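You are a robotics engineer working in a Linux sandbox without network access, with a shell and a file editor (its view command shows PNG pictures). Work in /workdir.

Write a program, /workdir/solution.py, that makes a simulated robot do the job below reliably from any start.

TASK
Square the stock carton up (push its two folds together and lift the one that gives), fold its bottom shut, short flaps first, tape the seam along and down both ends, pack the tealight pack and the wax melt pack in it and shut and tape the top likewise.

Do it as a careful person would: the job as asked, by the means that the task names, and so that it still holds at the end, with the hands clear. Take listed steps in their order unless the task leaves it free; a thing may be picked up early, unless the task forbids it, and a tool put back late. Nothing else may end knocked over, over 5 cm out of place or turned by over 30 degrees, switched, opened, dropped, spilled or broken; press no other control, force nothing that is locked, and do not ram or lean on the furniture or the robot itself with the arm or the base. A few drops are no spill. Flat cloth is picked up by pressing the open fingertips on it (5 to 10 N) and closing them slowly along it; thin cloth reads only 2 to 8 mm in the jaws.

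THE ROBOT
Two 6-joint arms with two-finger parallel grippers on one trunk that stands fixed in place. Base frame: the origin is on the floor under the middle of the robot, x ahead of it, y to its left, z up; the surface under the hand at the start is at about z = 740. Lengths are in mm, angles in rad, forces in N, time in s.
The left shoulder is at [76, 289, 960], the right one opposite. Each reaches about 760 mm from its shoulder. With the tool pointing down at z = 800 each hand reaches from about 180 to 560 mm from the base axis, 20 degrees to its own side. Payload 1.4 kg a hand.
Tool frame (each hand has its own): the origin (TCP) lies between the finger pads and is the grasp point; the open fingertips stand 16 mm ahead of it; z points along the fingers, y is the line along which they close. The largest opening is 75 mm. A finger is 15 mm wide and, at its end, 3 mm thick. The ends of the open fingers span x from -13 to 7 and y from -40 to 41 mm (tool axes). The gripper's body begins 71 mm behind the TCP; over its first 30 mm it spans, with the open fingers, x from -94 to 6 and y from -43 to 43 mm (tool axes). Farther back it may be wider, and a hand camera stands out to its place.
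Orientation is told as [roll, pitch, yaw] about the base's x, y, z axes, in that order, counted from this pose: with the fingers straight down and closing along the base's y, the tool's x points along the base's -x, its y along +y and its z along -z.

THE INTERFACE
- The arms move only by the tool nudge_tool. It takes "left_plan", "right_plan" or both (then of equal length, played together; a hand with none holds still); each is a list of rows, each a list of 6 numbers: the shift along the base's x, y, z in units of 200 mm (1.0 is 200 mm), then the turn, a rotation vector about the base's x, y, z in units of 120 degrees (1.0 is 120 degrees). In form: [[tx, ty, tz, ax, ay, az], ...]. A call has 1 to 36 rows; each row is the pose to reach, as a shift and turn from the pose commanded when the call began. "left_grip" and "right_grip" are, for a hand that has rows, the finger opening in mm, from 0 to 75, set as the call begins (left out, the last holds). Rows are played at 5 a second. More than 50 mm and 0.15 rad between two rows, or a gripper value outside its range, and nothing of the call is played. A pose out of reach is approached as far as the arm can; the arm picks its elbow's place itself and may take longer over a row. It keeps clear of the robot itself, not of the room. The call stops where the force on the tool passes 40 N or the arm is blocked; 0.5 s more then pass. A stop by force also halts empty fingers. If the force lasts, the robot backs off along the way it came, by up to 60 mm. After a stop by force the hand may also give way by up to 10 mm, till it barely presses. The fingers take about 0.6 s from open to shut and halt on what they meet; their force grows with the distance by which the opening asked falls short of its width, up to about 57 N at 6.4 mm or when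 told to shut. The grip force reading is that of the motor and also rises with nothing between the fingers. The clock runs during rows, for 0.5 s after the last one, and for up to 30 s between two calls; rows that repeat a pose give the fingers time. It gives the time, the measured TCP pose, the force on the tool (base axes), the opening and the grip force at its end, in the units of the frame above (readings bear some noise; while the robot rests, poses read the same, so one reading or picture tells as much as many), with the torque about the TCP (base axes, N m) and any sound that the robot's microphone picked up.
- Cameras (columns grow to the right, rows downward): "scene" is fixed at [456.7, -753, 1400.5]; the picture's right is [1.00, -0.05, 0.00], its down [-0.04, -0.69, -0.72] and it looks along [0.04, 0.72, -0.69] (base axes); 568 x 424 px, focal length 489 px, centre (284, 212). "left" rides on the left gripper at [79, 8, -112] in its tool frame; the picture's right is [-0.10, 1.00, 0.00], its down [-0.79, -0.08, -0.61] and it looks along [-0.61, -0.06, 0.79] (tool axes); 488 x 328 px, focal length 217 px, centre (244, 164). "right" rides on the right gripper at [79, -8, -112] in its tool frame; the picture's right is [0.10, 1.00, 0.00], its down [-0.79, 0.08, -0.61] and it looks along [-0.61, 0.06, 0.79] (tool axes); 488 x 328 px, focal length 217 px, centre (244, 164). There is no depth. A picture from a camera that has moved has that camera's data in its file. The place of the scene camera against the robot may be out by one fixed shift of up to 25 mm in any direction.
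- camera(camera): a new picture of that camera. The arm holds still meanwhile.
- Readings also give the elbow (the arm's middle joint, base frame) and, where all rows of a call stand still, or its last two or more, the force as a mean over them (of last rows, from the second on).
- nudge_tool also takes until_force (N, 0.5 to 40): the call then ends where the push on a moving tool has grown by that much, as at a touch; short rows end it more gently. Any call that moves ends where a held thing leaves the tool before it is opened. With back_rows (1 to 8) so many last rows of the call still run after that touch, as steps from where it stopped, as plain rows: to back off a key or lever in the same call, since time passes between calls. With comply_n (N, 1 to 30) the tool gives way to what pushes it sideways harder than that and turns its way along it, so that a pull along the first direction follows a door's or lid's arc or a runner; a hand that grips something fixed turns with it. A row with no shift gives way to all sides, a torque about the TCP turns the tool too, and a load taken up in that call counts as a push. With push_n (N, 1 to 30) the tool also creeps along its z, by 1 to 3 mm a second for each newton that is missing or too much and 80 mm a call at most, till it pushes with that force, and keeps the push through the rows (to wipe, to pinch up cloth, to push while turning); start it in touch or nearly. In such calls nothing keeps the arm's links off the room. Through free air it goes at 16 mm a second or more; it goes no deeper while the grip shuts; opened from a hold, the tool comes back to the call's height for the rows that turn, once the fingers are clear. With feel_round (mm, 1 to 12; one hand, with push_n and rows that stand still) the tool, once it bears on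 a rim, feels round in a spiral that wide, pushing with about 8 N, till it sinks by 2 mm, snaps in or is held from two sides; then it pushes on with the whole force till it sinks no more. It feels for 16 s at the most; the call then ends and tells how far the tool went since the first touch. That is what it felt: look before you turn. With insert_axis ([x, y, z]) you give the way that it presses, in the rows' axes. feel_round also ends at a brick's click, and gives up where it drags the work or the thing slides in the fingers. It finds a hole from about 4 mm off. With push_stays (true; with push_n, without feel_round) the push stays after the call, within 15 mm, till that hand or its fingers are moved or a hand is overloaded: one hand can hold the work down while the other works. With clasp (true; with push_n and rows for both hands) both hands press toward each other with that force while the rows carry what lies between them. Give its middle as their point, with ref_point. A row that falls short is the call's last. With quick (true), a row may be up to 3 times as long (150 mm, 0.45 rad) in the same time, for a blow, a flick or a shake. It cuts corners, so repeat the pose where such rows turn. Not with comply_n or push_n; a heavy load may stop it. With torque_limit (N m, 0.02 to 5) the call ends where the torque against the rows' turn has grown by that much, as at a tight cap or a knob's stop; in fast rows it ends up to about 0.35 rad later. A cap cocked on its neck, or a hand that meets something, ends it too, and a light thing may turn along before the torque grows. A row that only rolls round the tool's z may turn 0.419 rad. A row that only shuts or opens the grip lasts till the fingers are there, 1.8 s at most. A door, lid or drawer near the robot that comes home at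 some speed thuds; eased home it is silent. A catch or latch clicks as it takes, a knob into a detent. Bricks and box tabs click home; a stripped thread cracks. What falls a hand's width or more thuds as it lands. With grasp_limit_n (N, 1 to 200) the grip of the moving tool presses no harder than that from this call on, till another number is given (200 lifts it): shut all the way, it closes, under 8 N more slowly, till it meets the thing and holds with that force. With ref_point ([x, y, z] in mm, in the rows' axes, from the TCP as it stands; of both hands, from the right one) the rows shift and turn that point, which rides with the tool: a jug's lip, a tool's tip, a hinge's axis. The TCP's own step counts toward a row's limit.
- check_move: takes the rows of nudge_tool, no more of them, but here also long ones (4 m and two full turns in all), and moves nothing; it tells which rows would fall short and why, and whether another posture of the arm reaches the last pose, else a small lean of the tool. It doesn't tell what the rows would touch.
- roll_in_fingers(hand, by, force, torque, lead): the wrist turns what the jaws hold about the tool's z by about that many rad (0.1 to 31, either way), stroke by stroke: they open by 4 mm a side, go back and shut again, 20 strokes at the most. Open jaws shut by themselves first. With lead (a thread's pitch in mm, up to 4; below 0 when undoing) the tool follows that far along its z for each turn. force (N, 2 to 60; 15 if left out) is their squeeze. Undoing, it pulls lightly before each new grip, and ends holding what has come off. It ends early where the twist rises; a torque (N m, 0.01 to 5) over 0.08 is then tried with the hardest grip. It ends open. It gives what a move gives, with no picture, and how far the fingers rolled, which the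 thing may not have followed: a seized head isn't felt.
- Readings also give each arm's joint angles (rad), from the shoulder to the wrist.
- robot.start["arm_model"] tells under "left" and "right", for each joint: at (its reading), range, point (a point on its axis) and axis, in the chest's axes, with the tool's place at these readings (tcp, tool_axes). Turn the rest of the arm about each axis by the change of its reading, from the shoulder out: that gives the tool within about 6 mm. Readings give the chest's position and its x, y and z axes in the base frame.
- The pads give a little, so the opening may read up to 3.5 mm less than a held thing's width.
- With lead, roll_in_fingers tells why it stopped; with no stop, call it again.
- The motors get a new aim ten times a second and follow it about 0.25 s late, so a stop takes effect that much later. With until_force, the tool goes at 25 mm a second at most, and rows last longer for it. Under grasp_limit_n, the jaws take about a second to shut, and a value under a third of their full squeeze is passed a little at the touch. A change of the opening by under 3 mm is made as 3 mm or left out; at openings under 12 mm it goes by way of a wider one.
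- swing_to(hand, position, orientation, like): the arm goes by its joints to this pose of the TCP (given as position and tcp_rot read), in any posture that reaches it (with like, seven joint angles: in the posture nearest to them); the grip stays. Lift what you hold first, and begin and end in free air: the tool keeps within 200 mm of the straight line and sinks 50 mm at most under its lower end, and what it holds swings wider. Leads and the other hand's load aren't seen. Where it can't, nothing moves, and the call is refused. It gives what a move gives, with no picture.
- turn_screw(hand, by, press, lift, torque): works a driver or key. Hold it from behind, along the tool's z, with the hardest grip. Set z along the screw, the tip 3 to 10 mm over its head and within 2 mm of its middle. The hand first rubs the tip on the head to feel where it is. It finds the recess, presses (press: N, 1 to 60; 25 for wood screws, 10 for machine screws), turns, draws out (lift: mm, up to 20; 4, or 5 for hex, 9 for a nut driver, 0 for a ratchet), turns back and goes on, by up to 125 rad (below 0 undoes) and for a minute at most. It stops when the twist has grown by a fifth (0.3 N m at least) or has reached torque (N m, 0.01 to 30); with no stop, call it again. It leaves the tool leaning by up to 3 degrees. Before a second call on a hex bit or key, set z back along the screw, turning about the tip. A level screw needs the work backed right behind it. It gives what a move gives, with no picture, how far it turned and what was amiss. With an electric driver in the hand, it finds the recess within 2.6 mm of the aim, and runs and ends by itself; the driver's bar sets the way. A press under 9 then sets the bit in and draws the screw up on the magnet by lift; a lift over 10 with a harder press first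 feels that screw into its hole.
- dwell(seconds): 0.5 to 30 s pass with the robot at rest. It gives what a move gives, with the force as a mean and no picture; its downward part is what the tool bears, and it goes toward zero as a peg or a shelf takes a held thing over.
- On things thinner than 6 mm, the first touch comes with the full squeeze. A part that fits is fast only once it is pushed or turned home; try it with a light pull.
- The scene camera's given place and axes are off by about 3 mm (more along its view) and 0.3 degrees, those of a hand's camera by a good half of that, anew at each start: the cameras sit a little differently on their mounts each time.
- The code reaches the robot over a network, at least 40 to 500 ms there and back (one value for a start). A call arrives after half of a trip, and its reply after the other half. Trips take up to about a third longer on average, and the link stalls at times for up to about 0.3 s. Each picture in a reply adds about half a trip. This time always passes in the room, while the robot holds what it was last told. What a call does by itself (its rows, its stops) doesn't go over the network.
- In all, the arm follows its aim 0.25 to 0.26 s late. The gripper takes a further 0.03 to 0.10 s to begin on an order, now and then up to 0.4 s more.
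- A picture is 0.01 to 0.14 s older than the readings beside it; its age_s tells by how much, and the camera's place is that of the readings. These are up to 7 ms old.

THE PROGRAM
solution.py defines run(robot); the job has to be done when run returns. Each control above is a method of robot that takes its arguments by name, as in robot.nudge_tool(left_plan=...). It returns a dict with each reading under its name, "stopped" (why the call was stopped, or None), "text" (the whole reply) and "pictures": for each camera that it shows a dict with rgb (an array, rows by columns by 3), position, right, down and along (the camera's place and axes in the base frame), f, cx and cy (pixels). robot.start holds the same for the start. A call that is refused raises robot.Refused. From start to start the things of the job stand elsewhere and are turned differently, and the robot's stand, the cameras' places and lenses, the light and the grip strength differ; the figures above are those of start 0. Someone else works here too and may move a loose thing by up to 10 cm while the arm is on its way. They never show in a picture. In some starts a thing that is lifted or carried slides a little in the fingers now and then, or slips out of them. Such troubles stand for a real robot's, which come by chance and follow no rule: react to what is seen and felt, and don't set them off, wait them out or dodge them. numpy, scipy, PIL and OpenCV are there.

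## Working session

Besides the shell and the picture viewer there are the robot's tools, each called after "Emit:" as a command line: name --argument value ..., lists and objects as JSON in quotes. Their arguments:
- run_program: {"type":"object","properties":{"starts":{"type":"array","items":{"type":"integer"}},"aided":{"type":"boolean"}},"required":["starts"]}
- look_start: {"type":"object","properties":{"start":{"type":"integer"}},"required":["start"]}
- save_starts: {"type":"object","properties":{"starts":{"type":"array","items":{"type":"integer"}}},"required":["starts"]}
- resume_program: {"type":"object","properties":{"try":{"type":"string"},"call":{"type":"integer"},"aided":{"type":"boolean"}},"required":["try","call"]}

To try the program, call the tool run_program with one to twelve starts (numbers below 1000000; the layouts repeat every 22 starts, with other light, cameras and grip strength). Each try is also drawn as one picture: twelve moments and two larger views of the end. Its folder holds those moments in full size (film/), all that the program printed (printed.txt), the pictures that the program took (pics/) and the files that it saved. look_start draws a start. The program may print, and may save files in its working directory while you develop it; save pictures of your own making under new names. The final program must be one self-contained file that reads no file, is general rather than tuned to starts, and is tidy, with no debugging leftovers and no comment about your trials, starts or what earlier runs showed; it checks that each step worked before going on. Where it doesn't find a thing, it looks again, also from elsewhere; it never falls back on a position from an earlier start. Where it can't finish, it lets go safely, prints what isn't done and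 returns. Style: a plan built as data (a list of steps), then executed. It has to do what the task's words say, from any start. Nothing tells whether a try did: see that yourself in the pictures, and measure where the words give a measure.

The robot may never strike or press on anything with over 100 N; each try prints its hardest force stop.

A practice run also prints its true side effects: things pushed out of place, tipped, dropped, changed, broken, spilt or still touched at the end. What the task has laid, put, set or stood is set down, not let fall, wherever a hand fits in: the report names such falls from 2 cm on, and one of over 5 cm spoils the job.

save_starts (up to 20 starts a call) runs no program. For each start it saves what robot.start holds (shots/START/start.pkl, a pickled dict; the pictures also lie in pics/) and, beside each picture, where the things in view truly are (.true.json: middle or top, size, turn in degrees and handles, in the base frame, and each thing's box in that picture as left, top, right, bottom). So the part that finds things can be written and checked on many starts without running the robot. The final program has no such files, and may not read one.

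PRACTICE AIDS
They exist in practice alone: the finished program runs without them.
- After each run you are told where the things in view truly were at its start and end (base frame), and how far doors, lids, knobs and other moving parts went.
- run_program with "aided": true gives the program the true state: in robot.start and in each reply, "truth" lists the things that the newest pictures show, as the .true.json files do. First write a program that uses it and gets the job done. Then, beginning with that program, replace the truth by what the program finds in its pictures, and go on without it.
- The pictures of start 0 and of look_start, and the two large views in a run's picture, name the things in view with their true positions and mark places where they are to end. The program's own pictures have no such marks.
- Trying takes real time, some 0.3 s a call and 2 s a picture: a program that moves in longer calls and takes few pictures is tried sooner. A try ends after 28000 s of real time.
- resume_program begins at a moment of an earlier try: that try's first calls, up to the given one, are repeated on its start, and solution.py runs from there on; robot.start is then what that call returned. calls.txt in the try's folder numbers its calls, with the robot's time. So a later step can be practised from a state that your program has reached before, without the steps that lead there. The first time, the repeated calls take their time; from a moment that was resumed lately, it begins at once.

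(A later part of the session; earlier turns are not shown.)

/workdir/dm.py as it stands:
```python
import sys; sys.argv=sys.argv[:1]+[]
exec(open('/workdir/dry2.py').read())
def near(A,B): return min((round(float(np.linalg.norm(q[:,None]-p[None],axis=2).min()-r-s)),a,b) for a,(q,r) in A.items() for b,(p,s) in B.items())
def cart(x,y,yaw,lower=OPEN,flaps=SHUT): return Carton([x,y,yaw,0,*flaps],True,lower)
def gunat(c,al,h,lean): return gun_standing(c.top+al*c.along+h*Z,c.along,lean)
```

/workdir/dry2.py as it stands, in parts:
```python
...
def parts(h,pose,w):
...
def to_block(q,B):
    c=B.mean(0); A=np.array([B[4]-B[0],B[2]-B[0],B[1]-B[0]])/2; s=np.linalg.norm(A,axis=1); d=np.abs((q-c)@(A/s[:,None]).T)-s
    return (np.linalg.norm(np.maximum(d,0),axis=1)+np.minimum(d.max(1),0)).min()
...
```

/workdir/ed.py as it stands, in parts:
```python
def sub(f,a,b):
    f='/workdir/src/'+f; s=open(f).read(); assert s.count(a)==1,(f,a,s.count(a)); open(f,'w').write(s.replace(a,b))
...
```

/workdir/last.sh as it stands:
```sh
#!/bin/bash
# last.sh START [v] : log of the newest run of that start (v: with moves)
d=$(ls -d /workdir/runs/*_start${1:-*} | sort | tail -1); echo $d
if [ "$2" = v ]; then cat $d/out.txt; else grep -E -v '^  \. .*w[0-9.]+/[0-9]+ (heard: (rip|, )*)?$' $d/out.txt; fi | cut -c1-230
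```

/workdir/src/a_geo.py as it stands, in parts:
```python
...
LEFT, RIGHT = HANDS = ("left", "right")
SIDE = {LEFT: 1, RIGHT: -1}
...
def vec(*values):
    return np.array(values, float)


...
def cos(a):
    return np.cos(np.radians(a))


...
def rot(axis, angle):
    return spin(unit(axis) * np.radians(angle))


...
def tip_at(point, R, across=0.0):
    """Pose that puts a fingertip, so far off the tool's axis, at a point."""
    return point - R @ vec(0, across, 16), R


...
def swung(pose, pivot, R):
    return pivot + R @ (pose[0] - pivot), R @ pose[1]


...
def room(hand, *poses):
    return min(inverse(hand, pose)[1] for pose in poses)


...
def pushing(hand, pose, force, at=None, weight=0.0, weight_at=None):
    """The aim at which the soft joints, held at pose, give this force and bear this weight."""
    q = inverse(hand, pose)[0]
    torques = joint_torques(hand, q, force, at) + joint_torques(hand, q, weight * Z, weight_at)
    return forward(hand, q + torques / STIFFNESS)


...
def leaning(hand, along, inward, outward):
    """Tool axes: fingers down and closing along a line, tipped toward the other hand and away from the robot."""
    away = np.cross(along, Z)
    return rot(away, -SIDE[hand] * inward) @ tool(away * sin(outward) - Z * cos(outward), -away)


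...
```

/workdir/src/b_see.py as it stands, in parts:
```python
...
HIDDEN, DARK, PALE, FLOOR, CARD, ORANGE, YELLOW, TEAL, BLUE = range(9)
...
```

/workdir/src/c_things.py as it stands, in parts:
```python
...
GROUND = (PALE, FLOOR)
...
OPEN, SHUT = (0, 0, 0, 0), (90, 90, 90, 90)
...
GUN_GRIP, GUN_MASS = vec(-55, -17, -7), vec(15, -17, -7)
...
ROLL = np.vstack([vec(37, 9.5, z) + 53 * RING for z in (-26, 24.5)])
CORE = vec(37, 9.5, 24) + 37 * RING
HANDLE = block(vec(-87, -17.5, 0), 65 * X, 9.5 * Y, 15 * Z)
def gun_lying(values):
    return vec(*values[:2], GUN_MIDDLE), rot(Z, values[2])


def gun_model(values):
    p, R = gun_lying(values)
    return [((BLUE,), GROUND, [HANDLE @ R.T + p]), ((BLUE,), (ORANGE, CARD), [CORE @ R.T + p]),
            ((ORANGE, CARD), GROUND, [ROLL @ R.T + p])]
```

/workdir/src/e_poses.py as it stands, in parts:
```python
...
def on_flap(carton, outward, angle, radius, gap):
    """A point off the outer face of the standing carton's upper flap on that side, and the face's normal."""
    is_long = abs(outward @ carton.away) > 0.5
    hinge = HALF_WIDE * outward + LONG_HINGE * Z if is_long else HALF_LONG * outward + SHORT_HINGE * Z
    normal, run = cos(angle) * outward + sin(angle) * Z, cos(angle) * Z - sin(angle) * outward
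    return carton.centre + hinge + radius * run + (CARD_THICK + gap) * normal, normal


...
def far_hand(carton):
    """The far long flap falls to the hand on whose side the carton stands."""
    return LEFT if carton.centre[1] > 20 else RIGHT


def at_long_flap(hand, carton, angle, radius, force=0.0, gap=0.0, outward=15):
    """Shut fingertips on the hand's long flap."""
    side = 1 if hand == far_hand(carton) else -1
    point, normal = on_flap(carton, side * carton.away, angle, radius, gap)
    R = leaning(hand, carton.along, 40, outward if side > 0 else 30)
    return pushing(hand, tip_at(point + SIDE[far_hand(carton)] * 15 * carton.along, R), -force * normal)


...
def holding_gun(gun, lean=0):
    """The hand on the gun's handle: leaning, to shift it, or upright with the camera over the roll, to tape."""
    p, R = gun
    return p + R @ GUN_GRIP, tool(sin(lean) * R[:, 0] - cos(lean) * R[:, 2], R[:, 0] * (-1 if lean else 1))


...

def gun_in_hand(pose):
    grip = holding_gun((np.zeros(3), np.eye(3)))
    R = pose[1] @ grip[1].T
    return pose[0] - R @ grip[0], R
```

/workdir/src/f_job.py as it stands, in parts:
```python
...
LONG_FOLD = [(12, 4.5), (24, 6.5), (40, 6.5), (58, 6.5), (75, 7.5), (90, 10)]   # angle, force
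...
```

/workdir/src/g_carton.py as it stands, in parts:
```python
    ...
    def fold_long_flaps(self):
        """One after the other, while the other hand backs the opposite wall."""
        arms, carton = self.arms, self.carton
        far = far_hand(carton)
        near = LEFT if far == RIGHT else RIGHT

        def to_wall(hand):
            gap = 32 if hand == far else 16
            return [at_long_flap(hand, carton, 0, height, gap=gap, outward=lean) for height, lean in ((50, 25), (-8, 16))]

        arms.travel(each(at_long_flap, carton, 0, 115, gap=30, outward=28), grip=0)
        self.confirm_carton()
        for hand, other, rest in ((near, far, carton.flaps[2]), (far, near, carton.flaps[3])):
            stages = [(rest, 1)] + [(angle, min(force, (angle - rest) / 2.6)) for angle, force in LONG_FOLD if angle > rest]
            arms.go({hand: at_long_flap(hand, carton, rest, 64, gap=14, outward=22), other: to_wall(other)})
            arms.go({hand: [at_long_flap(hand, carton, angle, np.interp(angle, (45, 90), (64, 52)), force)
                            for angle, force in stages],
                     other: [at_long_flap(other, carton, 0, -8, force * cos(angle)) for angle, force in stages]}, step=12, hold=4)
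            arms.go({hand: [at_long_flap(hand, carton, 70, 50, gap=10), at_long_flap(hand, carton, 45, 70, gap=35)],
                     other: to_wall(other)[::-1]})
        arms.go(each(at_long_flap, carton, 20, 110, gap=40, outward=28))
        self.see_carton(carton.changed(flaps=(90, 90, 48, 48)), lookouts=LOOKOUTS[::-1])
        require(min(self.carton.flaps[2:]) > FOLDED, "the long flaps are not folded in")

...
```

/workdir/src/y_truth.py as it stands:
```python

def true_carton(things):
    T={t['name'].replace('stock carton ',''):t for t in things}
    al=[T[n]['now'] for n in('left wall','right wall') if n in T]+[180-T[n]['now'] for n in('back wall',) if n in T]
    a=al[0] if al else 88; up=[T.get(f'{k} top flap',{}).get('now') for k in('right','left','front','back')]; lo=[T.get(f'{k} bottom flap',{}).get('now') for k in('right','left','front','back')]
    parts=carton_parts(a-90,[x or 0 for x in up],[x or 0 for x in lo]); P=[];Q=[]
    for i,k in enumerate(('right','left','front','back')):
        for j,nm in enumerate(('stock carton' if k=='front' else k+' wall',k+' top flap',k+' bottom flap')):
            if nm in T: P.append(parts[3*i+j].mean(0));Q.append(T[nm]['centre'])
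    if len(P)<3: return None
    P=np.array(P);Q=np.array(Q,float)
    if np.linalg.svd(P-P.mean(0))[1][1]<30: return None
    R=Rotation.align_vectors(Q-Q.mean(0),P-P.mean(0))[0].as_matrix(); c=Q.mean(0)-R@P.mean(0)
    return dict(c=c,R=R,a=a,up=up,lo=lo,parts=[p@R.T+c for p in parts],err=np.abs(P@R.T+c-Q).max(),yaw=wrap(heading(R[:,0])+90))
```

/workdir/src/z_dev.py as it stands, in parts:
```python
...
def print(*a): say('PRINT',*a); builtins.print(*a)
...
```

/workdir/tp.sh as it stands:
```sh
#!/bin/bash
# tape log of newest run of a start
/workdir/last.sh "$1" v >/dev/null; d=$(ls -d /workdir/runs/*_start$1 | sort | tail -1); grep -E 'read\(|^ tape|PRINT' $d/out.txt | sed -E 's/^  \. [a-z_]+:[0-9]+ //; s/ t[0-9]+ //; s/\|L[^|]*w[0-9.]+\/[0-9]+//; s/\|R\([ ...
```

```bash
cd /workdir && ls runs | tail -8; ./tp.sh 9 | cut -c1-150 | head -120
```

```text
059_start3
059_start4
060_start14
060_start4
061_start4
061_start9
062_start9
063_start9
c156 e(2,1,-40) F(11,-1,-2) w21.8/56 read(-145,-1,-6)-9 true(-146,11,-16)-10 tilt92 box(476,-78)54 a88 98/92/90/90 
c157 e(-2,1,-30) F(7,-1,-2) w21.8/55 read(-141,0,-47)-8 true(-142,10,-55)-9 tilt93 box(476,-78)54 a88 98/92/90/90 
c158 e(27,-27,-13) F(8,-4,-4) w21.8/56  read(-119,-3,-60)-10 true(-125,8,-69)-10 tilt92 box(476,-78)54 a88 98/92/90/90 
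c159 e(28,-29,-14) F(3,-4,-8) w21.8/56 read(-119,-3,-35)-10 true(-126,8,-44)-9 tilt92 box(476,-78)54 a88 98/92/90/90 rip
c160 e(29,-29,-16) F(3,-4,-8) w21.8/56 read(-119,-3,-12)-10 true(-125,8,-22)-10 tilt92 box(476,-78)54 a88 98/92/90/90 
c161 e(2,0,-37) F(11,-1,-0) w21.8/56  read(-101,-1,22)-3 true(-104,10,12)-3 tilt92 box(476,-78)54 a88 98/92/90/90 rip
c162 e(3,-1,42) F(4,-1,10) w21.8/56 read(-98,0,16)-2 true(-99,9,12)-2 tilt92 box(476,-78)54 a88 98/92/90/90 rip
c163 e(5,-2,42) F(3,-2,6) w21.8/55 read(-81,-2,17)4 true(-84,8,12)4 tilt92 box(476,-78)54 a88 98/92/90/90 rip
c164 e(7,-3,45) F(6,-0,7) w21.8/56 read(-50,-4,17)7 true(-54,7,11)7 tilt91 box(476,-78)54 a88 98/92/90/90 rip
c165 e(8,-3,49) F(4,-0,7) w21.8/56 read(-23,-5,16)10 true(-27,6,11)10 tilt91 box(476,-78)54 a88 98/92/90/90 rip
c166 read(-23,-5,16)10 true(-29,6,11)11 tilt91 box(476,-78)54 a88 98/92/90/90 
c167 read(-22,-5,16)10 true(-28,7,11)10 tilt91 box(476,-78)54 a88 98/92/90/90 
c168 read(-22,-5,16)10 true(-26,7,11)10 tilt91 box(476,-78)54 a88 98/92/90/90 
c169 read(-22,-5,16)10 true(-26,7,11)10 tilt91 box(476,-78)54 a88 98/92/90/90 
c170 e(12,-1,57) F(3,0,6) w21.8/56 read(9,-7,16)18 true(2,9,11)19 tilt91 box(474,-79)54 a88 98/92/90/90 rip
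c171 e(12,1,60) F(4,1,7) w21.8/56 read(38,-9,14)28 true(28,9,11)29 tilt90 box(474,-80)54 a88 98/92/90/90 rip
c172 e(12,0,58) F(3,2,6) w21.8/56 read(64,-10,13)37 true(53,9,11)38 tilt90 box(474,-80)54 a88 98/92/90/90 rip
c173 e(11,-1,47) F(1,-2,7) w21.8/55 read(87,-11,11)45 true(74,8,10)47 tilt89 box(474,-80)54 a88 98/92/90/90 rip
c174 e(9,-1,38) F(1,-2,6) w21.8/56 read(109,-11,10)52 true(96,9,10)54 tilt89 box(474,-80)54 a88 98/92/90/90 rip
c175 e(-2,-0,-34) F(1,2,-2) w21.8/56 read(148,0,-12)54 true(138,14,-15)56 tilt90 box(474,-80)54 a88 98/92/90/90 
c176 e(-19,18,-27) F(-3,0,-3) w21.8/56  read(131,-4,-12)56 true(126,15,-17)56 tilt90 box(474,-81)54 a88 98/92/90/90 
c177 e(-20,16,-23) F(-4,2,-0) w21.8/56 read(131,-4,-27)56 true(127,15,-32)56 tilt91 box(474,-81)54 a88 98/92/90/90 
c178 e(-20,16,-21) F(-4,2,1) w21.8/56 read(131,-4,-46)55 true(126,14,-50)56 tilt91 box(474,-81)54 a88 98/92/90/90 
c179 e(-17,10,-32) F(-2,1,-10) w21.8/56 read(132,-5,-50)47 true(127,13,-57)48 tilt90 box(474,-81)54 a88 98/92/90/90 
c180 e(-17,11,-35) F(-3,3,-7) w21.8/56 read(132,-5,-48)40 true(127,13,-56)41 tilt91 box(474,-81)54 a88 98/92/90/90 snap
c181 e(-2,4,-36) F(0,-2,-8) w21.8/56  read(194,1,49)38 true(187,16,42)39 tilt91 box(474,-81)54 a88 98/92/90/90 
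c182 read(195,1,49)38 true(187,14,41)39 tilt91 box(475,-79)54 a88 98/92/90/90 
c183 e(-1,3,-36) F(1,-0,-8) w21.8/56 read(197,1,70)37 true(189,14,62)38 tilt91 
c184 e(6,-2,-38) F(-16,2,-11) w21.8/56 read(-167,-2,66)-6 true(-164,11,59)-7 tilt91 
 tape [1.0, 0.0, 1.0] []
PRINT Could not tape the bottom: the tape doesn't cover the seam and both ends
c235 e(2,-0,-36) F(13,-1,-1) w21.8/57 read(-146,-2,-2)-9 true(-148,4,-6)-9 tilt89 box(482,-72)53 a88 98/92/90/90 
c236 e(-3,1,-30) F(5,-1,-1) w21.8/56 read(-140,-0,-49)-9 true(-142,4,-53)-8 tilt89 box(482,-72)53 a88 98/92/90/90 
c237 e(27,-28,-13) F(9,-4,-3) w21.8/56  read(-119,-2,-61)-10 true(-126,3,-66)-10 tilt88 box(482,-72)53 a88 98/92/90/90 
c238 e(28,-29,-13) F(12,-4,-6) w21.8/56 read(-119,-2,-34)-10 true(-125,2,-39)-10 tilt89 box(482,-72)53 a88 98/92/90/90 rip
c239 e(30,-29,-16) F(3,-4,-6) w21.8/56 read(-119,-2,-12)-10 true(-125,2,-18)-10 tilt89 box(482,-72)53 a88 98/92/90/90 rip
c240 e(3,0,-37) F(4,0,-4) w21.8/56  read(-102,1,22)-3 true(-104,4,17)-3 tilt89 box(482,-72)53 a88 98/92/90/90 
c241 e(3,-1,37) F(5,-1,8) w21.8/56 read(-98,0,11)-2 true(-99,3,10)-2 tilt89 box(482,-72)53 a88 98/92/90/90 rip
c242 e(5,-4,41) F(5,-1,6) w21.8/56 read(-81,-3,12)3 true(-81,-2,11)3 tilt88 box(482,-72)53 a88 98/92/90/90 rip
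c243 e(8,-3,45) F(5,-1,6) w21.8/56 read(-53,-2,12)7 true(-57,-1,10)8 tilt88 box(482,-72)53 a88 98/92/90/90 rip
c244 e(10,-3,48) F(7,0,6) w21.8/56 read(-24,-3,12)10 true(-28,-3,11)11 tilt88 box(482,-72)53 a88 98/92/90/90 rip
c245 read(-23,-3,12)10 true(-27,-3,11)10 tilt88 box(482,-72)53 a88 98/92/90/90 
c246 read(-23,-3,12)10 true(-27,-3,11)10 tilt88 box(482,-72)53 a88 98/92/90/90 
c247 read(-23,-3,12)10 true(-25,-2,11)10 tilt88 box(482,-72)53 a88 98/92/90/90 
c248 read(-23,-3,12)10 true(-26,-2,11)11 tilt88 box(482,-73)53 a88 98/92/90/90 
c249 e(10,0,56) F(4,0,7) w21.8/56 read(13,-6,11)18 true(8,-5,11)19 tilt87 box(482,-73)53 a88 98/92/90/90 rip
c250 e(12,2,62) F(5,1,5) w21.8/56 read(38,-5,11)27 true(31,-5,11)28 tilt88 box(482,-74)53 a88 98/92/90/90 rip
c251 e(12,3,61) F(4,1,6) w21.8/56 read(63,-5,10)36 true(58,-5,10)37 tilt88 box(481,-74)53 a88 98/92/90/90 rip
c252 e(9,4,53) F(2,-1,6) w21.8/56 read(89,-5,8)45 true(82,-5,10)46 tilt87 box(481,-75)53 a88 98/92/90/90 rip
c253 e(9,3,43) F(2,0,9) w21.8/56 read(107,-5,7)52 true(98,-6,11)54 tilt87 box(481,-75)53 a88 98/92/90/90 rip
c254 e(-1,1,-34) F(0,0,0) w21.8/56 read(143,3,-15)54 true(137,-4,-15)56 tilt89 box(481,-75)53 a88 98/92/90/90 
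c255 e(-19,18,-31) F(-4,1,-3) w21.8/56  read(127,-3,-18)56 true(129,-3,-21)56 tilt88 box(480,-76)53 a88 98/92/90/90 rip
c256 e(-19,17,-22) F(-4,4,-1) w21.8/56 read(127,-1,-28)56 true(127,-3,-30)56 tilt89 box(480,-76)53 a88 98/92/90/90 rip
c257 e(-19,17,-21) F(-4,2,-0) w21.8/56 read(127,-1,-50)56 true(127,-3,-51)56 tilt89 box(480,-76)53 a88 98/92/90/90 rip
c258 e(-16,11,-32) F(-4,1,-7) w21.8/56 read(128,-2,-55)47 true(128,-4,-59)47 tilt89 box(480,-76)53 a88 98/92/90/90 
c259 e(-16,13,-36) F(-5,3,-8) w21.8/56 read(128,-0,-54)40 true(127,-3,-57)41 tilt88 box(480,-76)53 a88 98/92/90/90 snap
c260 e(-1,2,-37) F(1,-1,-9) w21.8/55  read(189,3,43)38 true(185,-4,39)39 tilt89 box(480,-76)53 a88 98/92/90/90 
c261 read(189,2,43)38 true(183,-7,39)39 tilt89 box(482,-73)53 a88 98/92/90/90 
c262 e(-0,4,-38) F(2,0,-9) w21.8/56 read(191,3,69)37 true(188,-6,64)38 tilt88 
c263 e(6,0,-37) F(-5,0,-6) w21.8/56 read(-166,-1,67)-6 true(-162,11,52)-7 tilt92 
 tape [1.0, 1.0, 1.0] []
PRINT Could not tape the top: the long flaps stand open
c476 e(-5,1,-48) F(5,0,-1) w21.6/56 read(-139,-7,-6)-10 true(-144,58,-2)-10 tilt110 box(495,-3)53 a88 97/90/90/90 
c477 e(-5,-1,-48) F(1,1,-2) w21.6/57 read(-140,-2,-57)-10 true(-147,62,-52)-9 tilt110 box(495,-3)53 a88 97/90/90/90 
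c478 e(3,-3,-29) F(0,-0,-4) w21.6/56  read(-60,-6,-53)-19 true(-61,73,-49)-19 tilt109 box(495,-3)53 a88 97/90/90/90 
PRINT Could not tape the top: the roller doesn't meet the carton's end
c479 e(2,-3,-43) F(2,1,-5) w21.6/56 read(-95,-12,65)-21 true(-93,72,66)-21 tilt107 
c480 e(4,-1,-50) F(8,0,-3) w21.8/56 read(-165,-4,61)-7 true(-168,59,63)-6 tilt108 
PRINT Not done: tape the top; put the tape gun back
```

```bash
cd /workdir && grep -n -E 'take_gun|lay_gun| gun #|seal' runs/063_start9/out.txt | sed -E 's/^([0-9]+): +\. /\1 /' | cut -c1-200; cat sh.py; sed -n 1,40p cal.py
```

```text
27 take_gun:1025 c150 t281 |R(393,-554,859) e(-2,0,-3) F(-2,2,0) w59.8/0 
28: gun #9 q0.96 (422,-505,50) TRUE (418,-502,769) 51.0 tilt 0
29 take_gun:1035 c152 t284 |R(398,-559,763) e(-1,-1,1) F(1,-0,2) w59.8/0 
30 take_gun:1037 c153 t285 |R(397,-559,762) e(-2,-1,-0) F(1,2,3) w21.8/56 
31 take_gun:1040 c154 t287 |R(400,-562,852) e(-8,-6,-13) F(-3,3,-7) w21.8/56 
32 seal:1475 c155 t294 |R(663,-191,1186) e(6,-1,-35) F(-16,1,-11) w21.8/56 
62 lay_gun:1044 c185 t364 |R(399,-559,872) e(-8,-4,-13) F(6,-4,-2) w21.8/56 
63 lay_gun:1045 c186 t367 |R(401,-560,763) e(1,-2,3) F(-0,0,3) w21.8/56 
64 lay_gun:1046 c187 t368 |R(399,-560,760) e(-1,-2,-0) F(-0,0,2) w59.8/0 
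65 lay_gun:1048 c188 t370 |R(399,-560,862) e(-1,-2,0) F(3,-3,-3) w59.8/0 
66: gun #10 q0.96 (430,-505,49) TRUE (426,-503,769) 49.0 tilt 0
102 take_gun:1025 c229 t440 |R(405,-556,859) e(-1,2,-3) F(-4,4,-1) w60.5/0 
103: gun #26 q0.95 (429,-506,49) TRUE (426,-503,769) 49.0 tilt 0
104 take_gun:1035 c231 t442 |R(405,-558,763) e(-1,0,1) F(0,-1,2) w60.5/0 
105 take_gun:1037 c232 t444 |R(404,-557,762) e(-1,1,0) F(1,-1,3) w21.8/56 
106 take_gun:1040 c233 t446 |R(405,-561,852) e(-9,-4,-13) F(1,-0,-7) w21.8/56 
107 seal:1475 c234 t454 |R(664,-187,1191) e(5,1,-30) F(-13,-0,-9) w21.8/56 
137 lay_gun:1044 c264 t524 |R(405,-560,872) e(-9,-4,-13) F(4,-4,-2) w21.8/56 
138 lay_gun:1045 c265 t527 |R(411,-559,765) e(6,-1,5) F(1,-1,3) w21.8/56 
139 lay_gun:1046 c266 t529 |R(406,-561,759) e(0,-2,-1) F(-0,0,2) w59.8/0 
140 lay_gun:1048 c267 t530 |R(405,-559,860) e(-0,-1,-2) F(0,-0,-2) w59.8/0 
141: gun #27 q0.98 (447,-500,48) TRUE (443,-497,769) 48.0 tilt 0
264 take_gun:1025 c399 t790 |R(422,-553,860) e(-1,-1,-2) F(-5,4,-1) w60.1/0 
265: gun #67 q0.78 (441,-496,48) TRUE (443,-497,769) 48.0 tilt 0
266 take_gun:1035 c401 t792 |R(414,-549,762) e(-3,-1,-0) F(0,-0,2) w60.1/0 
267 take_gun:1036 c402 t794 |R(416,-547,759) e(-4,0,-3) F(-4,4,0) w60.1/0 
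268 take_gun:1036 c403 t795 |R(419,-548,762) e(-1,-0,-3) F(-5,4,1) w60.1/0 
269 take_gun:1037 c404 t796 |R(420,-549,763) e(-1,-1,-2) F(-2,1,-0) w21.8/56 
270 take_gun:1040 c405 t798 |R(420,-550,798) e(-7,-1,-11) F(0,1,-6) w21.8/56 
271 lay_gun:1044 c406 t799 |R(398,-551,795) e(-9,2,-13) F(5,-5,-5) w21.8/56 
272 lay_gun:1045 c407 t801 |R(398,-555,763) e(0,-1,3) F(1,0,4) w21.8/56 
273 lay_gun:1046 c408 t804 |R(398,-554,763) e(1,-1,3) F(-1,1,1) w59.8/0 
274 lay_gun:1048 c409 t805 |R(397,-554,861) e(-1,-1,-1) F(-0,1,-4) w59.8/0 
275: gun #68 q0.75 (419,-500,51) TRUE (420,-501,769) 51.0 tilt 0
326 take_gun:1025 c468 t914 |R(399,-557,863) e(2,-3,1) F(-3,4,-0) w60.5/0 
327: gun #88 q0.96 (422,-503,50) TRUE (420,-501,769) 51.0 tilt 0
328 take_gun:1035 c470 t916 |R(399,-558,760) e(-1,-2,-2) F(-4,4,3) w60.5/0 
329 take_gun:1036 c471 t917 |R(400,-556,759) e(-2,-1,-4) F(1,-2,-1) w60.5/0 
330 take_gun:1036 c472 t918 |R(400,-556,760) e(-3,-1,-7) F(3,-3,-2) w60.5/0 
331 take_gun:1037 c473 t920 |R(399,-556,760) e(-3,-1,-7) F(2,-3,-0) w21.8/56 
332 take_gun:1040 c474 t922 |R(404,-556,852) e(-5,-2,-13) F(-2,-0,-8) w21.8/56 
333 seal:1475 c475 t929 |R(675,-123,1106) e(2,1,-45) F(-13,-1,-8) w21.8/55 
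340 lay_gun:1044 c481 t946 |R(413,-552,884) e(5,1,-1) F(2,-2,-1) w21.8/56 
341 lay_gun:1045 c482 t949 |R(412,-562,795) e(11,-6,35) F(-1,-0,15) w21.4/56 
342 lay_gun:1046 c483 t950 |R(397,-556,756) e(-3,-0,-4) F(0,-2,1) w59.6/0 
343 lay_gun:1048 c484 t952 |R(399,-558,860) e(-2,-2,-2) F(-0,-0,-2) w59.6/0 
344: gun #89 q0.96 (439,-511,49) TRUE (435,-510,769) 49.0 tilt 0
349 take_gun:1025 c491 t967 |R(415,-566,862) e(-0,-2,0) F(-5,5,-1) w59.6/0 
350: gun #92 q0.76 (433,-509,48) TRUE (435,-510,769) 49.0 tilt 0
351 take_gun:1035 c493 t969 |R(409,-562,761) e(0,-0,-1) F(-0,0,3) w59.6/0 
352 take_gun:1037 c494 t971 |R(409,-562,761) e(0,-0,-1) F(1,-2,2) w21.8/56 
353 take_gun:1040 c495 t972 |R(411,-563,795) e(-8,-1,-14) F(-2,2,-7) w21.8/56 
354 lay_gun:1044 c496 t975 |R(448,-516,794) e(-17,3,-18) F(7,-5,-6) w21.8/56 
355 lay_gun:1045 c497 t977 |R(447,-516,761) e(-2,-2,1) F(-2,0,4) w21.8/56 
356 lay_gun:1046 c498 t979 |R(446,-517,762) e(-3,-3,2) F(-0,0,0) w59.8/0 
357 lay_gun:1048 c499 t981 |R(449,-515,862) e(0,-1,-0) F(-1,0,-3) w59.8/0 
358: gun #93 q0.77 (500,-489,9) TRUE (500,-494,769) 9.0 tilt 0
import sys
from cal import *
L=logged(sys.argv[1]); ims=[]
for k in eval('np.r_['+sys.argv[2]+']'):
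    e=L[k]; v=view_of(e); im=draw(v,true_groups([t for x in L if x['call']>=e['call']-1 and x['call']<=e['call']+1 for t in x['truth'] or []])) if 'n' not in sys.argv[5:] else v.rgb.astype(np.uint8)
    cv2.putText(im,f"{k} {e['cam'][0]} {e['where']}",(4,14),0,0.5,(255,0,255),1); ims.append(im)
    if 'c' in sys.argv[5:]: ims.append(PAL[v.classes])
sheet(ims,cols=int(sys.argv[3]),s=float(sys.argv[4]))
import pickle,glob,json,sys
exec(''.join(open('/workdir/src/'+f).read() for f in('a_geo.py','b_see.py','c_things.py')))
exec(open('/workdir/src/y_truth.py').read())
from PIL import Image
np.set_printoptions(precision=1,suppress=True,linewidth=200)
def pose_of(st,h): return vec(*st[h+'_position']),Rotation.from_euler('xyz',st[h+'_tcp_rot']).as_matrix()@DOWN
def draw(v,groups,err=None,col=(0,255,0),im=None):
    im=np.clip(v.rgb,0,255).astype(np.uint8).copy() if im is None else im
    for g in groups:
        cs,_=cv2.findContours(v.outline(g[-1],err),cv2.RETR_LIST,cv2.CHAIN_APPROX_NONE); cv2.drawContours(im,cs,-1,col,1)
    return im
def sheet(ims,out='/workdir/v/a.png',cols=3,s=1):
    h=max(i.shape[0] for i in ims);w=max(i.shape[1] for i in ims)
    W=np.zeros((h*((len(ims)+cols-1)//cols),w*cols,3),np.uint8)
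    for j,i in enumerate(ims): W[(j//cols)*h:(j//cols)*h+i.shape[0],(j%cols)*w:(j%cols)*w+i.shape[1]]=i
    if s!=1: W=cv2.resize(W,None,fx=s,fy=s,interpolation=cv2.INTER_CUBIC if s>1 else cv2.INTER_AREA)
    Image.fromarray(W).save(out)
PAL=np.array([(0,0,0),(60,60,60),(230,230,230),(120,30,30),(170,130,80),(255,120,0),(255,255,0),(0,170,170),(0,0,255)],np.uint8)
def logged(run):
    L=pickle.load(open(glob.glob(f'/workdir/runs/{run}*/log.pkl')[0],'rb'))
    for e in L: e['pic']['rgb']=cv2.imdecode(e['pic']['rgb'],1)
    return L
def view_of(e,cal=None): return View(e['cam'],e['pic'],e['read'],e['w'],e['cal'] if cal is None else cal)
def true_groups(things):
    G=[]; T={t['name']:t for t in things}; C=true_carton(things)
    if C: G.append(((CARD,ORANGE),GROUND,C['parts']))
    for p in (Pack('tealight pack',YELLOW,(125,46,40)),Pack('wax melt pack',TEAL,(95,54,36))):
        if p.name in T: t=T[p.name]; p.floor=t['centre'][2]-p.size[2]/2; G+=p.model([*t['centre'][:2],t['yaw']])
    if 'blue tape gun' in T and T['blue tape gun']['centre'][2]<775: t=T['blue tape gun']; G+=gun_model([*t['centre'][:2],t['yaw']])
    return G
```

```bash
cd /workdir && python3 sh.py 063 '88,67' 2 1.6 n; ls runs/063_start9 runs/035*; ls runs/035*/pics | tail
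```

```text
runs/035_start9:
calls.txt
film
film.png
hist.pkl
log.pkl
out.txt
pics
printed.txt
solution.py
track.pkl

runs/063_start9:
calls.txt
film
film.png
log.pkl
out.txt
pics
printed.txt
solution.py
states.pkl
159_left.json
159_left.png
161_scene.json
161_scene.png
162_left.json
162_left.png
164_scene.json
164_scene.png
165_left.json
165_left.png
```

View /workdir/v/a.png

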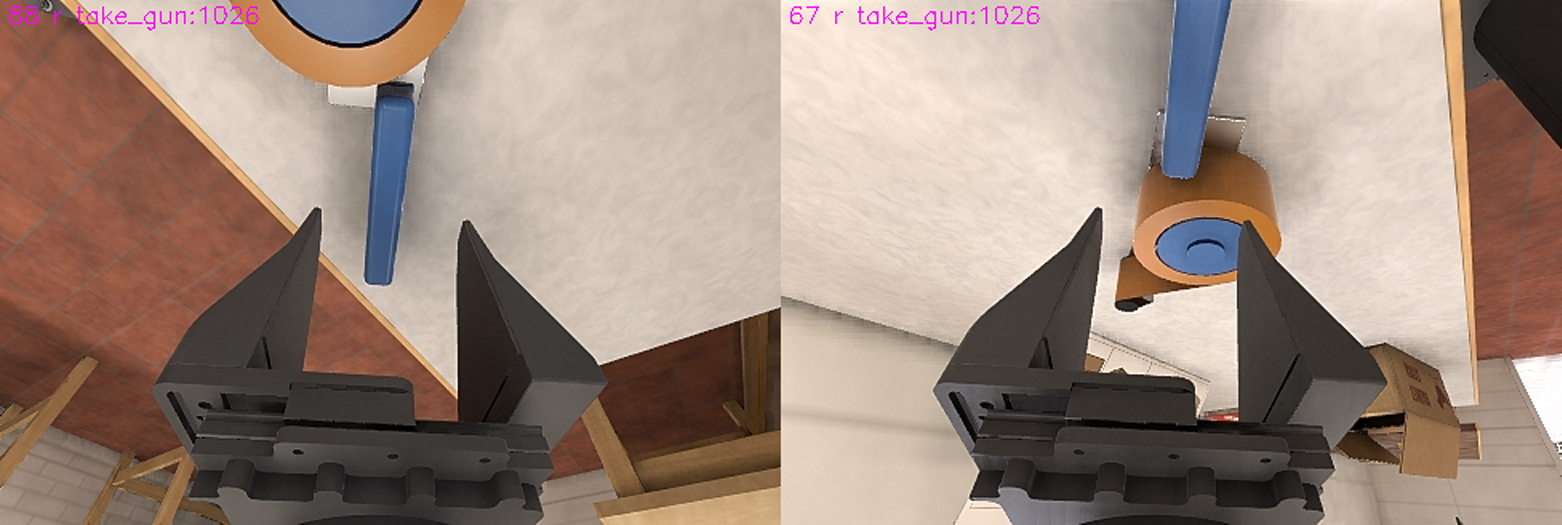

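```bash
cd /workdir && cat ed.py && python3 - <<'EOF'
from ed import *
sub('c_things','''def gun_model(values):
    p, R = gun_lying(values)
    return [((BLUE,), GROUND, [HANDLE @ R.T + p]), ((BLUE,), (ORANGE, CARD), [CORE @ R.T + p]),
            ((ORANGE, CARD), GROUND, [ROLL @ R.T + p])]
''','''def gun_parts(gun):
    p, R = gun
    return [((BLUE,), GROUND, [HANDLE @ R.T + p]), ((BLUE,), (ORANGE, CARD), [CORE @ R.T + p]),
            ((ORANGE, CARD), GROUND, [ROLL @ R.T + p])]


def gun_model(values):
    return gun_parts(gun_lying(values))


def slipped(gun, slip):
    """The gun after it has slid along its x and z and sagged about the fingers."""
    p, R = gun
    return swung((p + R @ vec(slip[0], 0, slip[1]), R), p + R @ GUN_GRIP, rot(R[:, 1], slip[2]))
''')
sub('e_poses','''def gun_in_hand(pose):
    grip = holding_gun((np.zeros(3), np.eye(3)))
''','''def gun_in_hand(pose, lean=0):
    grip = holding_gun((np.zeros(3), np.eye(3)), lean)
''')
sub('e_poses','''    return pushing(hand, tip_at(point + SIDE[far_hand(carton)] * 15 * carton.along, R), -force * normal)
''','''    return pushing(hand, tip_at(point + (SIDE[far_hand(carton)] * 12 - SIDE[hand] * 8) * carton.along, R), -force * normal)


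def at_long_wall(hand, carton, height, force=0.0, gap=0.0, outward=15):
    """Open fingertips on the wall under the hand's long flap."""
    side = 1 if hand == far_hand(carton) else -1
    point, normal = on_flap(carton, side * carton.away, 0, height, gap)
    R = leaning(hand, carton.along, 28, outward if side > 0 else 30)
    return pushing(hand, tip_at(point + (SIDE[far_hand(carton)] - SIDE[hand]) * 12 * carton.along, R), -force * normal)
''')
sub('g_carton','''            return [at_long_flap(hand, carton, 0, height, gap=gap, outward=lean) for height, lean in ((50, 25), (-8, 16))]
''','''            return [at_long_wall(hand, carton, height, gap=gap, outward=lean) for height, lean in ((50, 25), (-24, 16))]
''')
sub('g_carton','''gap=14, outward=22), other: to_wall(other)})
''','''gap=14, outward=22), other: to_wall(other)},
                    grip={hand: 0, other: 75})
''')
sub('g_carton','other: [at_long_flap(other, carton, 0, -8, force * cos(angle))','other: [at_long_wall(other, carton, -24, force * cos(angle))')
EOF
GAP=45 python3 dry2.py 9 4 | grep -E '^[0-9]+ +(7|15) '
```

```text
def sub(f,a,b):
    f='/workdir/src/'+f; s=open(f).read(); assert s.count(a)==1,(f,a,s.count(a)); open(f,'w').write(s.replace(a,b))
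def span(f,a,b,new):
    f='/workdir/src/'+f; s=open(f).read(); assert s.count(a)==1,(f,a,s.count(a)); i=s.index(a); j=s.index(b,i); open(f,'w').write(s[:i]+new+s[j:])Traceback (most recent call last):
  File "<stdin>", line 2, in <module>
  File "/workdir/ed.py", line 2, in sub
    f='/workdir/src/'+f; s=open(f).read(); assert s.count(a)==1,(f,a,s.count(a)); open(f,'w').write(s.replace(a,b))
                           ~~~~^^^
FileNotFoundError: [Errno 2] No such file or directory: '/workdir/src/c_things'
```

```bash
cd /workdir && cat > ed.py <<'EOF'
import glob
def path(f): return glob.glob('/workdir/src/'+f+'*')[0]
def sub(f,a,b):
    f=path(f); s=open(f).read(); assert s.count(a)==1,(f,a,s.count(a)); open(f,'w').write(s.replace(a,b))
def span(f,a,b,new):
    f=path(f); s=open(f).read(); assert s.count(a)==1,(f,a,s.count(a)); i=s.index(a); j=s.index(b,i); open(f,'w').write(s[:i]+new+s[j:])
EOF
python3 - <<'EOF'
from ed import *
span('c','def gun_model(values):','ROLL @ R.T + p])]','''def slipped(gun, slip):
    """The gun after it has slid along its x and z and sagged about the fingers."""
    p, R = gun
    return swung((p + R @ vec(slip[0], 0, slip[1]), R), p + R @ GUN_GRIP, rot(R[:, 1], slip[2]))


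def gun_model(values):
    return gun_parts(gun_lying(values))


def gun_parts(gun):
    p, R = gun
    return [((BLUE,), GROUND, [HANDLE @ R.T + p]), ((BLUE,), (ORANGE, CARD), [CORE @ R.T + p]),
            ((ORANGE, CARD), GROUND, [''')
sub('e','''def gun_in_hand(pose):
    grip = holding_gun((np.zeros(3), np.eye(3)))
''','''def gun_in_hand(pose, lean=0):
    grip = holding_gun((np.zeros(3), np.eye(3)), lean)
''')
sub('e','''    return pushing(hand, tip_at(point + SIDE[far_hand(carton)] * 15 * carton.along, R), -force * normal)
''','''    return pushing(hand, tip_at(point + (SIDE[far_hand(carton)] * 12 - SIDE[hand] * 8) * carton.along, R), -force * normal)


def at_long_wall(hand, carton, height, force=0.0, gap=0.0, outward=15):
    """Open fingertips on the wall under the hand's long flap."""
    side = 1 if hand == far_hand(carton) else -1
    point, normal = on_flap(carton, side * carton.away, 0, height, gap)
    R = leaning(hand, carton.along, 28, outward if side > 0 else 30)
    return pushing(hand, tip_at(point + (SIDE[far_hand(carton)] - SIDE[hand]) * 12 * carton.along, R), -force * normal)
''')
sub('g','''            return [at_long_flap(hand, carton, 0, height, gap=gap, outward=lean) for height, lean in ((50, 25), (-8, 16))]
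''','''            return [at_long_wall(hand, carton, height, gap=gap, outward=lean) for height, lean in ((50, 25), (-24, 16))]
''')
sub('g','''gap=14, outward=22), other: to_wall(other)})
''','''gap=14, outward=22), other: to_wall(other)},
                    grip={hand: 0, other: 75})
''')
sub('g','other: [at_long_flap(other, carton, 0, -8, force * cos(angle))','other: [at_long_wall(other, carton, -24, force * cos(angle))')
EOF
GAP=45 python3 dry2.py 9 4 | grep -E '^[0-9]+ +(7|15) '
```

```text
9  7 fold_long_flaps:arms.go({hand: [at_long_flap(hand, carton, angle, np.interp( {'arms': 24}
9  7 fold_long_flaps:arms.go({hand: [at_long_flap(hand, carton, 70, 50, gap=10),  {'arms': 37}
9  7 fold_long_flaps:arms.go(each(at_long_flap, carton, 20, 110, gap=40, outward= {'arms': 15}
9  7 sc:return pose[0] + shift, pose[1] {'arms': 34}
9 15 fold_long_flaps:arms.go({hand: [at_long_flap(hand, carton, angle, np.interp( {'arms': 24}
9 15 fold_long_flaps:arms.go({hand: [at_long_flap(hand, carton, 70, 50, gap=10),  {'arms': 37}
9 15 fold_long_flaps:arms.go(each(at_long_flap, carton, 20, 110, gap=40, outward= {'arms': 15}
9 15 sc:return pose[0] + shift, pose[1] {'arms': 35}
4  7 fold_long_flaps:arms.go({hand: at_long_flap(hand, carton, rest, 64, gap=14,  {'r reachspan': 0}
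4  7 fold_long_flaps:arms.go({hand: [at_long_flap(hand, carton, 70, 50, gap=10),  {'r reachspan': 0, 'arms': 35}
```

```bash
cd /workdir && cat > /tmp/t.py <<'EOF'
exec(open('/workdir/dm.py').read())
def ev(c,pin,psh,bin_,bsh,bw,bh):
    far=far_hand(c); nr=LEFT if far==RIGHT else RIGHT; out=[]
    def push(hand,angle,radius,force=0,gap=0,outward=15):
        side=1 if hand==far else -1; point,normal=on_flap(c,side*c.away,angle,radius,gap)
        return pushing(hand,tip_at(point+(SIDE[far]*12-SIDE[hand]*psh)*c.along,leaning(hand,c.along,pin,outward if side>0 else 30)),-force*normal)
    def back(hand,force):
        side=1 if hand==far else -1; point,normal=on_flap(c,side*c.away,0,bh,0)
        return pushing(hand,tip_at(point+(SIDE[far]*12-SIDE[hand]*bsh)*c.along,leaning(hand,c.along,bin_,15 if side>0 else 30)),-force*normal)
    for h,o in((nr,far),(far,nr)):
        r=[]
        for a,f in LONG_FOLD:
            A,B=push(h,a,np.interp(a,(45,90),(64,52)),f),back(o,f*cos(a))
            r.append((near(parts(h,A,0),parts(o,B,bw)),a,round(100*min(room(h,A),room(o,B)))))
        out.append((min(r),min(x[2] for x in r)))
    return out
for c in (cart(460,-60,0),cart(450,85,0)):
    for P in [(40,0,40,0,0,-8),(40,8,28,12,75,-24),(40,0,28,0,75,-24),(40,0,36,0,75,-28),(45,8,36,6,75,-28),(48,8,40,6,75,-30)]: print(P,ev(c,*P))
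EOF
python3 /tmp/t.py
```

```text
(40, 0, 40, 0, 0, -8) [(((61, 'tip', 'cam'), 12, 52), 50), (((52, 'tip', 'tip'), 40, 58), 34)]
(40, 8, 28, 12, 75, -24) [(((24, 'tip', 'cam'), 12, 34), 33), (((24, 'body', 'fing'), 40, 59), 33)]
(40, 0, 28, 0, 75, -24) [(((44, 'tip', 'cam'), 12, 37), 35), (((37, 'body', 'fing'), 58, 69), 34)]
(40, 0, 36, 0, 75, -28) [(((56, 'tip', 'cam'), 12, 52), 50), (((47, 'fing', 'fing'), 40, 58), 34)]
(45, 8, 36, 6, 75, -28) [(((43, 'tip', 'cam'), 12, 51), 49), (((41, 'cam', 'fing'), 90, 95), 43)]
(48, 8, 40, 6, 75, -30) [(((50, 'tip', 'cam'), 12, 58), 57), (((44, 'cam', 'fing'), 90, 94), 49)]
(40, 0, 40, 0, 0, -8) [(((61, 'tip', 'cam'), 12, 63), 62), (((53, 'tip', 'tip'), 40, 58), 45)]
(40, 8, 28, 12, 75, -24) [(((25, 'tip', 'cam'), 12, 49), 47), (((24, 'body', 'fing'), 40, 59), 44)]
(40, 0, 28, 0, 75, -24) [(((44, 'tip', 'cam'), 12, 51), 49), (((37, 'body', 'fing'), 58, 69), 45)]
(40, 0, 36, 0, 75, -28) [(((56, 'tip', 'cam'), 12, 64), 63), (((48, 'fing', 'fing'), 40, 58), 45)]
(45, 8, 36, 6, 75, -28) [(((43, 'tip', 'cam'), 12, 64), 62), (((42, 'cam', 'fing'), 90, 94), 54)]
(48, 8, 40, 6, 75, -30) [(((50, 'tip', 'cam'), 12, 71), 69), (((44, 'cam', 'fing'), 90, 92), 59)]
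```

```bash
cd /workdir && cat > /tmp/t.py <<'EOF'
exec(open('/workdir/dm.py').read())
def push(c,hand,angle,radius,force=0,gap=0,inw=35,o=30):
    point,normal=on_flap(c,SIDE[hand]*c.away,angle,radius,gap)
    return pushing(hand,tip_at(point,leaning(hand,c.away,inw,o)),-force*normal)
for c in (cart(475,-75,56,flaps=(90,90,0,0)),cart(488,-5,56,lower=SHUT,flaps=(90,90,0,0)),cart(495,-90,50,flaps=(90,90,0,0))):
  for hand,os_ in((LEFT,(25,32,40,46)),(RIGHT,(-5,5,15))):
    for o in os_:
      for inw in (35,):
        P=[push(c,hand,a,np.interp(a,(45,90),(64,52)),f,0,inw,o) for a,f in LONG_FOLD]+[push(c,hand,0,-15,6,0,inw,o),push(c,hand,0,110,0,40,inw,o),push(c,hand,20,110,0,40,inw,o)]
        B=parts(hand,push(c,hand,0,-15,0,0,inw,o),0)
        print(hand,o,inw,[round(100*room(hand,p)) for p in P],sorted((round(min(to_block(q,b) for b in c.parts)-r),n) for n,(q,r) in B.items())[1:3])
  for h,o in((LEFT,RIGHT),(RIGHT,LEFT)):
    O={LEFT:40,RIGHT:5}
    print(min(near(parts(h,push(c,h,a,np.interp(a,(45,90),(64,52)),f,0,35,O[h]),0),parts(o,push(c,o,0,-15,f*cos(a),0,35,O[o]),0)) for a,f in LONG_FOLD))
EOF
python3 /tmp/t.py
```

```text
left 25 35 [0, 0, 0, 3, 11, 17, 8, 0, 0] [(5, 'fing'), (9, 'body')]
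left 32 35 [14, 19, 27, 37, 46, 53, 42, 0, 0] [(3, 'fing'), (5, 'body')]
left 40 35 [53, 58, 66, 76, 84, 92, 80, 13, 20] [(1, 'body'), (2, 'fing')]
left 46 35 [81, 86, 94, 104, 107, 112, 88, 42, 49] [(0, 'body'), (1, 'fing')]
right -5 35 [68, 71, 73, 76, 80, 81, 97, 40, 40] [(4, 'fing'), (10, 'body')]
right 5 35 [85, 88, 89, 92, 94, 94, 105, 57, 57] [(5, 'fing'), (14, 'body')]
right 15 35 [100, 102, 102, 101, 102, 103, 91, 73, 72] [(6, 'fing'), (12, 'body')]
(80, 'tip', 'tip')
(94, 'tip', 'tip')
left 25 35 [15, 22, 31, 40, 47, 51, 30, 0, 0] [(5, 'fing'), (9, 'body')]
left 32 35 [49, 56, 65, 75, 82, 86, 64, 6, 21] [(3, 'fing'), (5, 'body')]
left 40 35 [81, 81, 86, 91, 95, 99, 76, 45, 60] [(1, 'body'), (2, 'fing')]
left 46 35 [82, 83, 88, 93, 97, 101, 77, 75, 86] [(0, 'body'), (1, 'fing')]
right -5 35 [104, 105, 104, 103, 104, 106, 106, 80, 77] [(4, 'fing'), (10, 'body')]
right 5 35 [99, 97, 96, 95, 96, 98, 100, 95, 92] [(5, 'fing'), (14, 'body')]
right 15 35 [91, 90, 89, 89, 89, 91, 90, 100, 94] [(6, 'fing'), (12, 'body')]
(75, 'tip', 'tip')
(96, 'tip', 'tip')
left 25 35 [0, 0, 0, 0, 0, 0, 0, -1, 0] [(-1, 'fing'), (0, 'tip')]
left 32 35 [0, 0, 0, 0, 3, 9, 0, 0, 0] [(2, 'fing'), (4, 'body')]
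left 40 35 [10, 16, 25, 35, 44, 50, 34, 0, 0] [(1, 'body'), (2, 'fing')]
left 46 35 [39, 45, 54, 64, 73, 79, 62, 0, 8] [(0, 'body'), (1, 'fing')]
right -5 35 [73, 76, 77, 80, 83, 83, 101, 45, 45] [(4, 'fing'), (10, 'body')]
right 5 35 [89, 91, 91, 93, 96, 95, 104, 61, 61] [(5, 'fing'), (14, 'body')]
right 15 35 [99, 97, 95, 95, 95, 97, 92, 75, 74] [(6, 'fing'), (12, 'body')]
(75, 'tip', 'tip')
(92, 'tip', 'tip')
```

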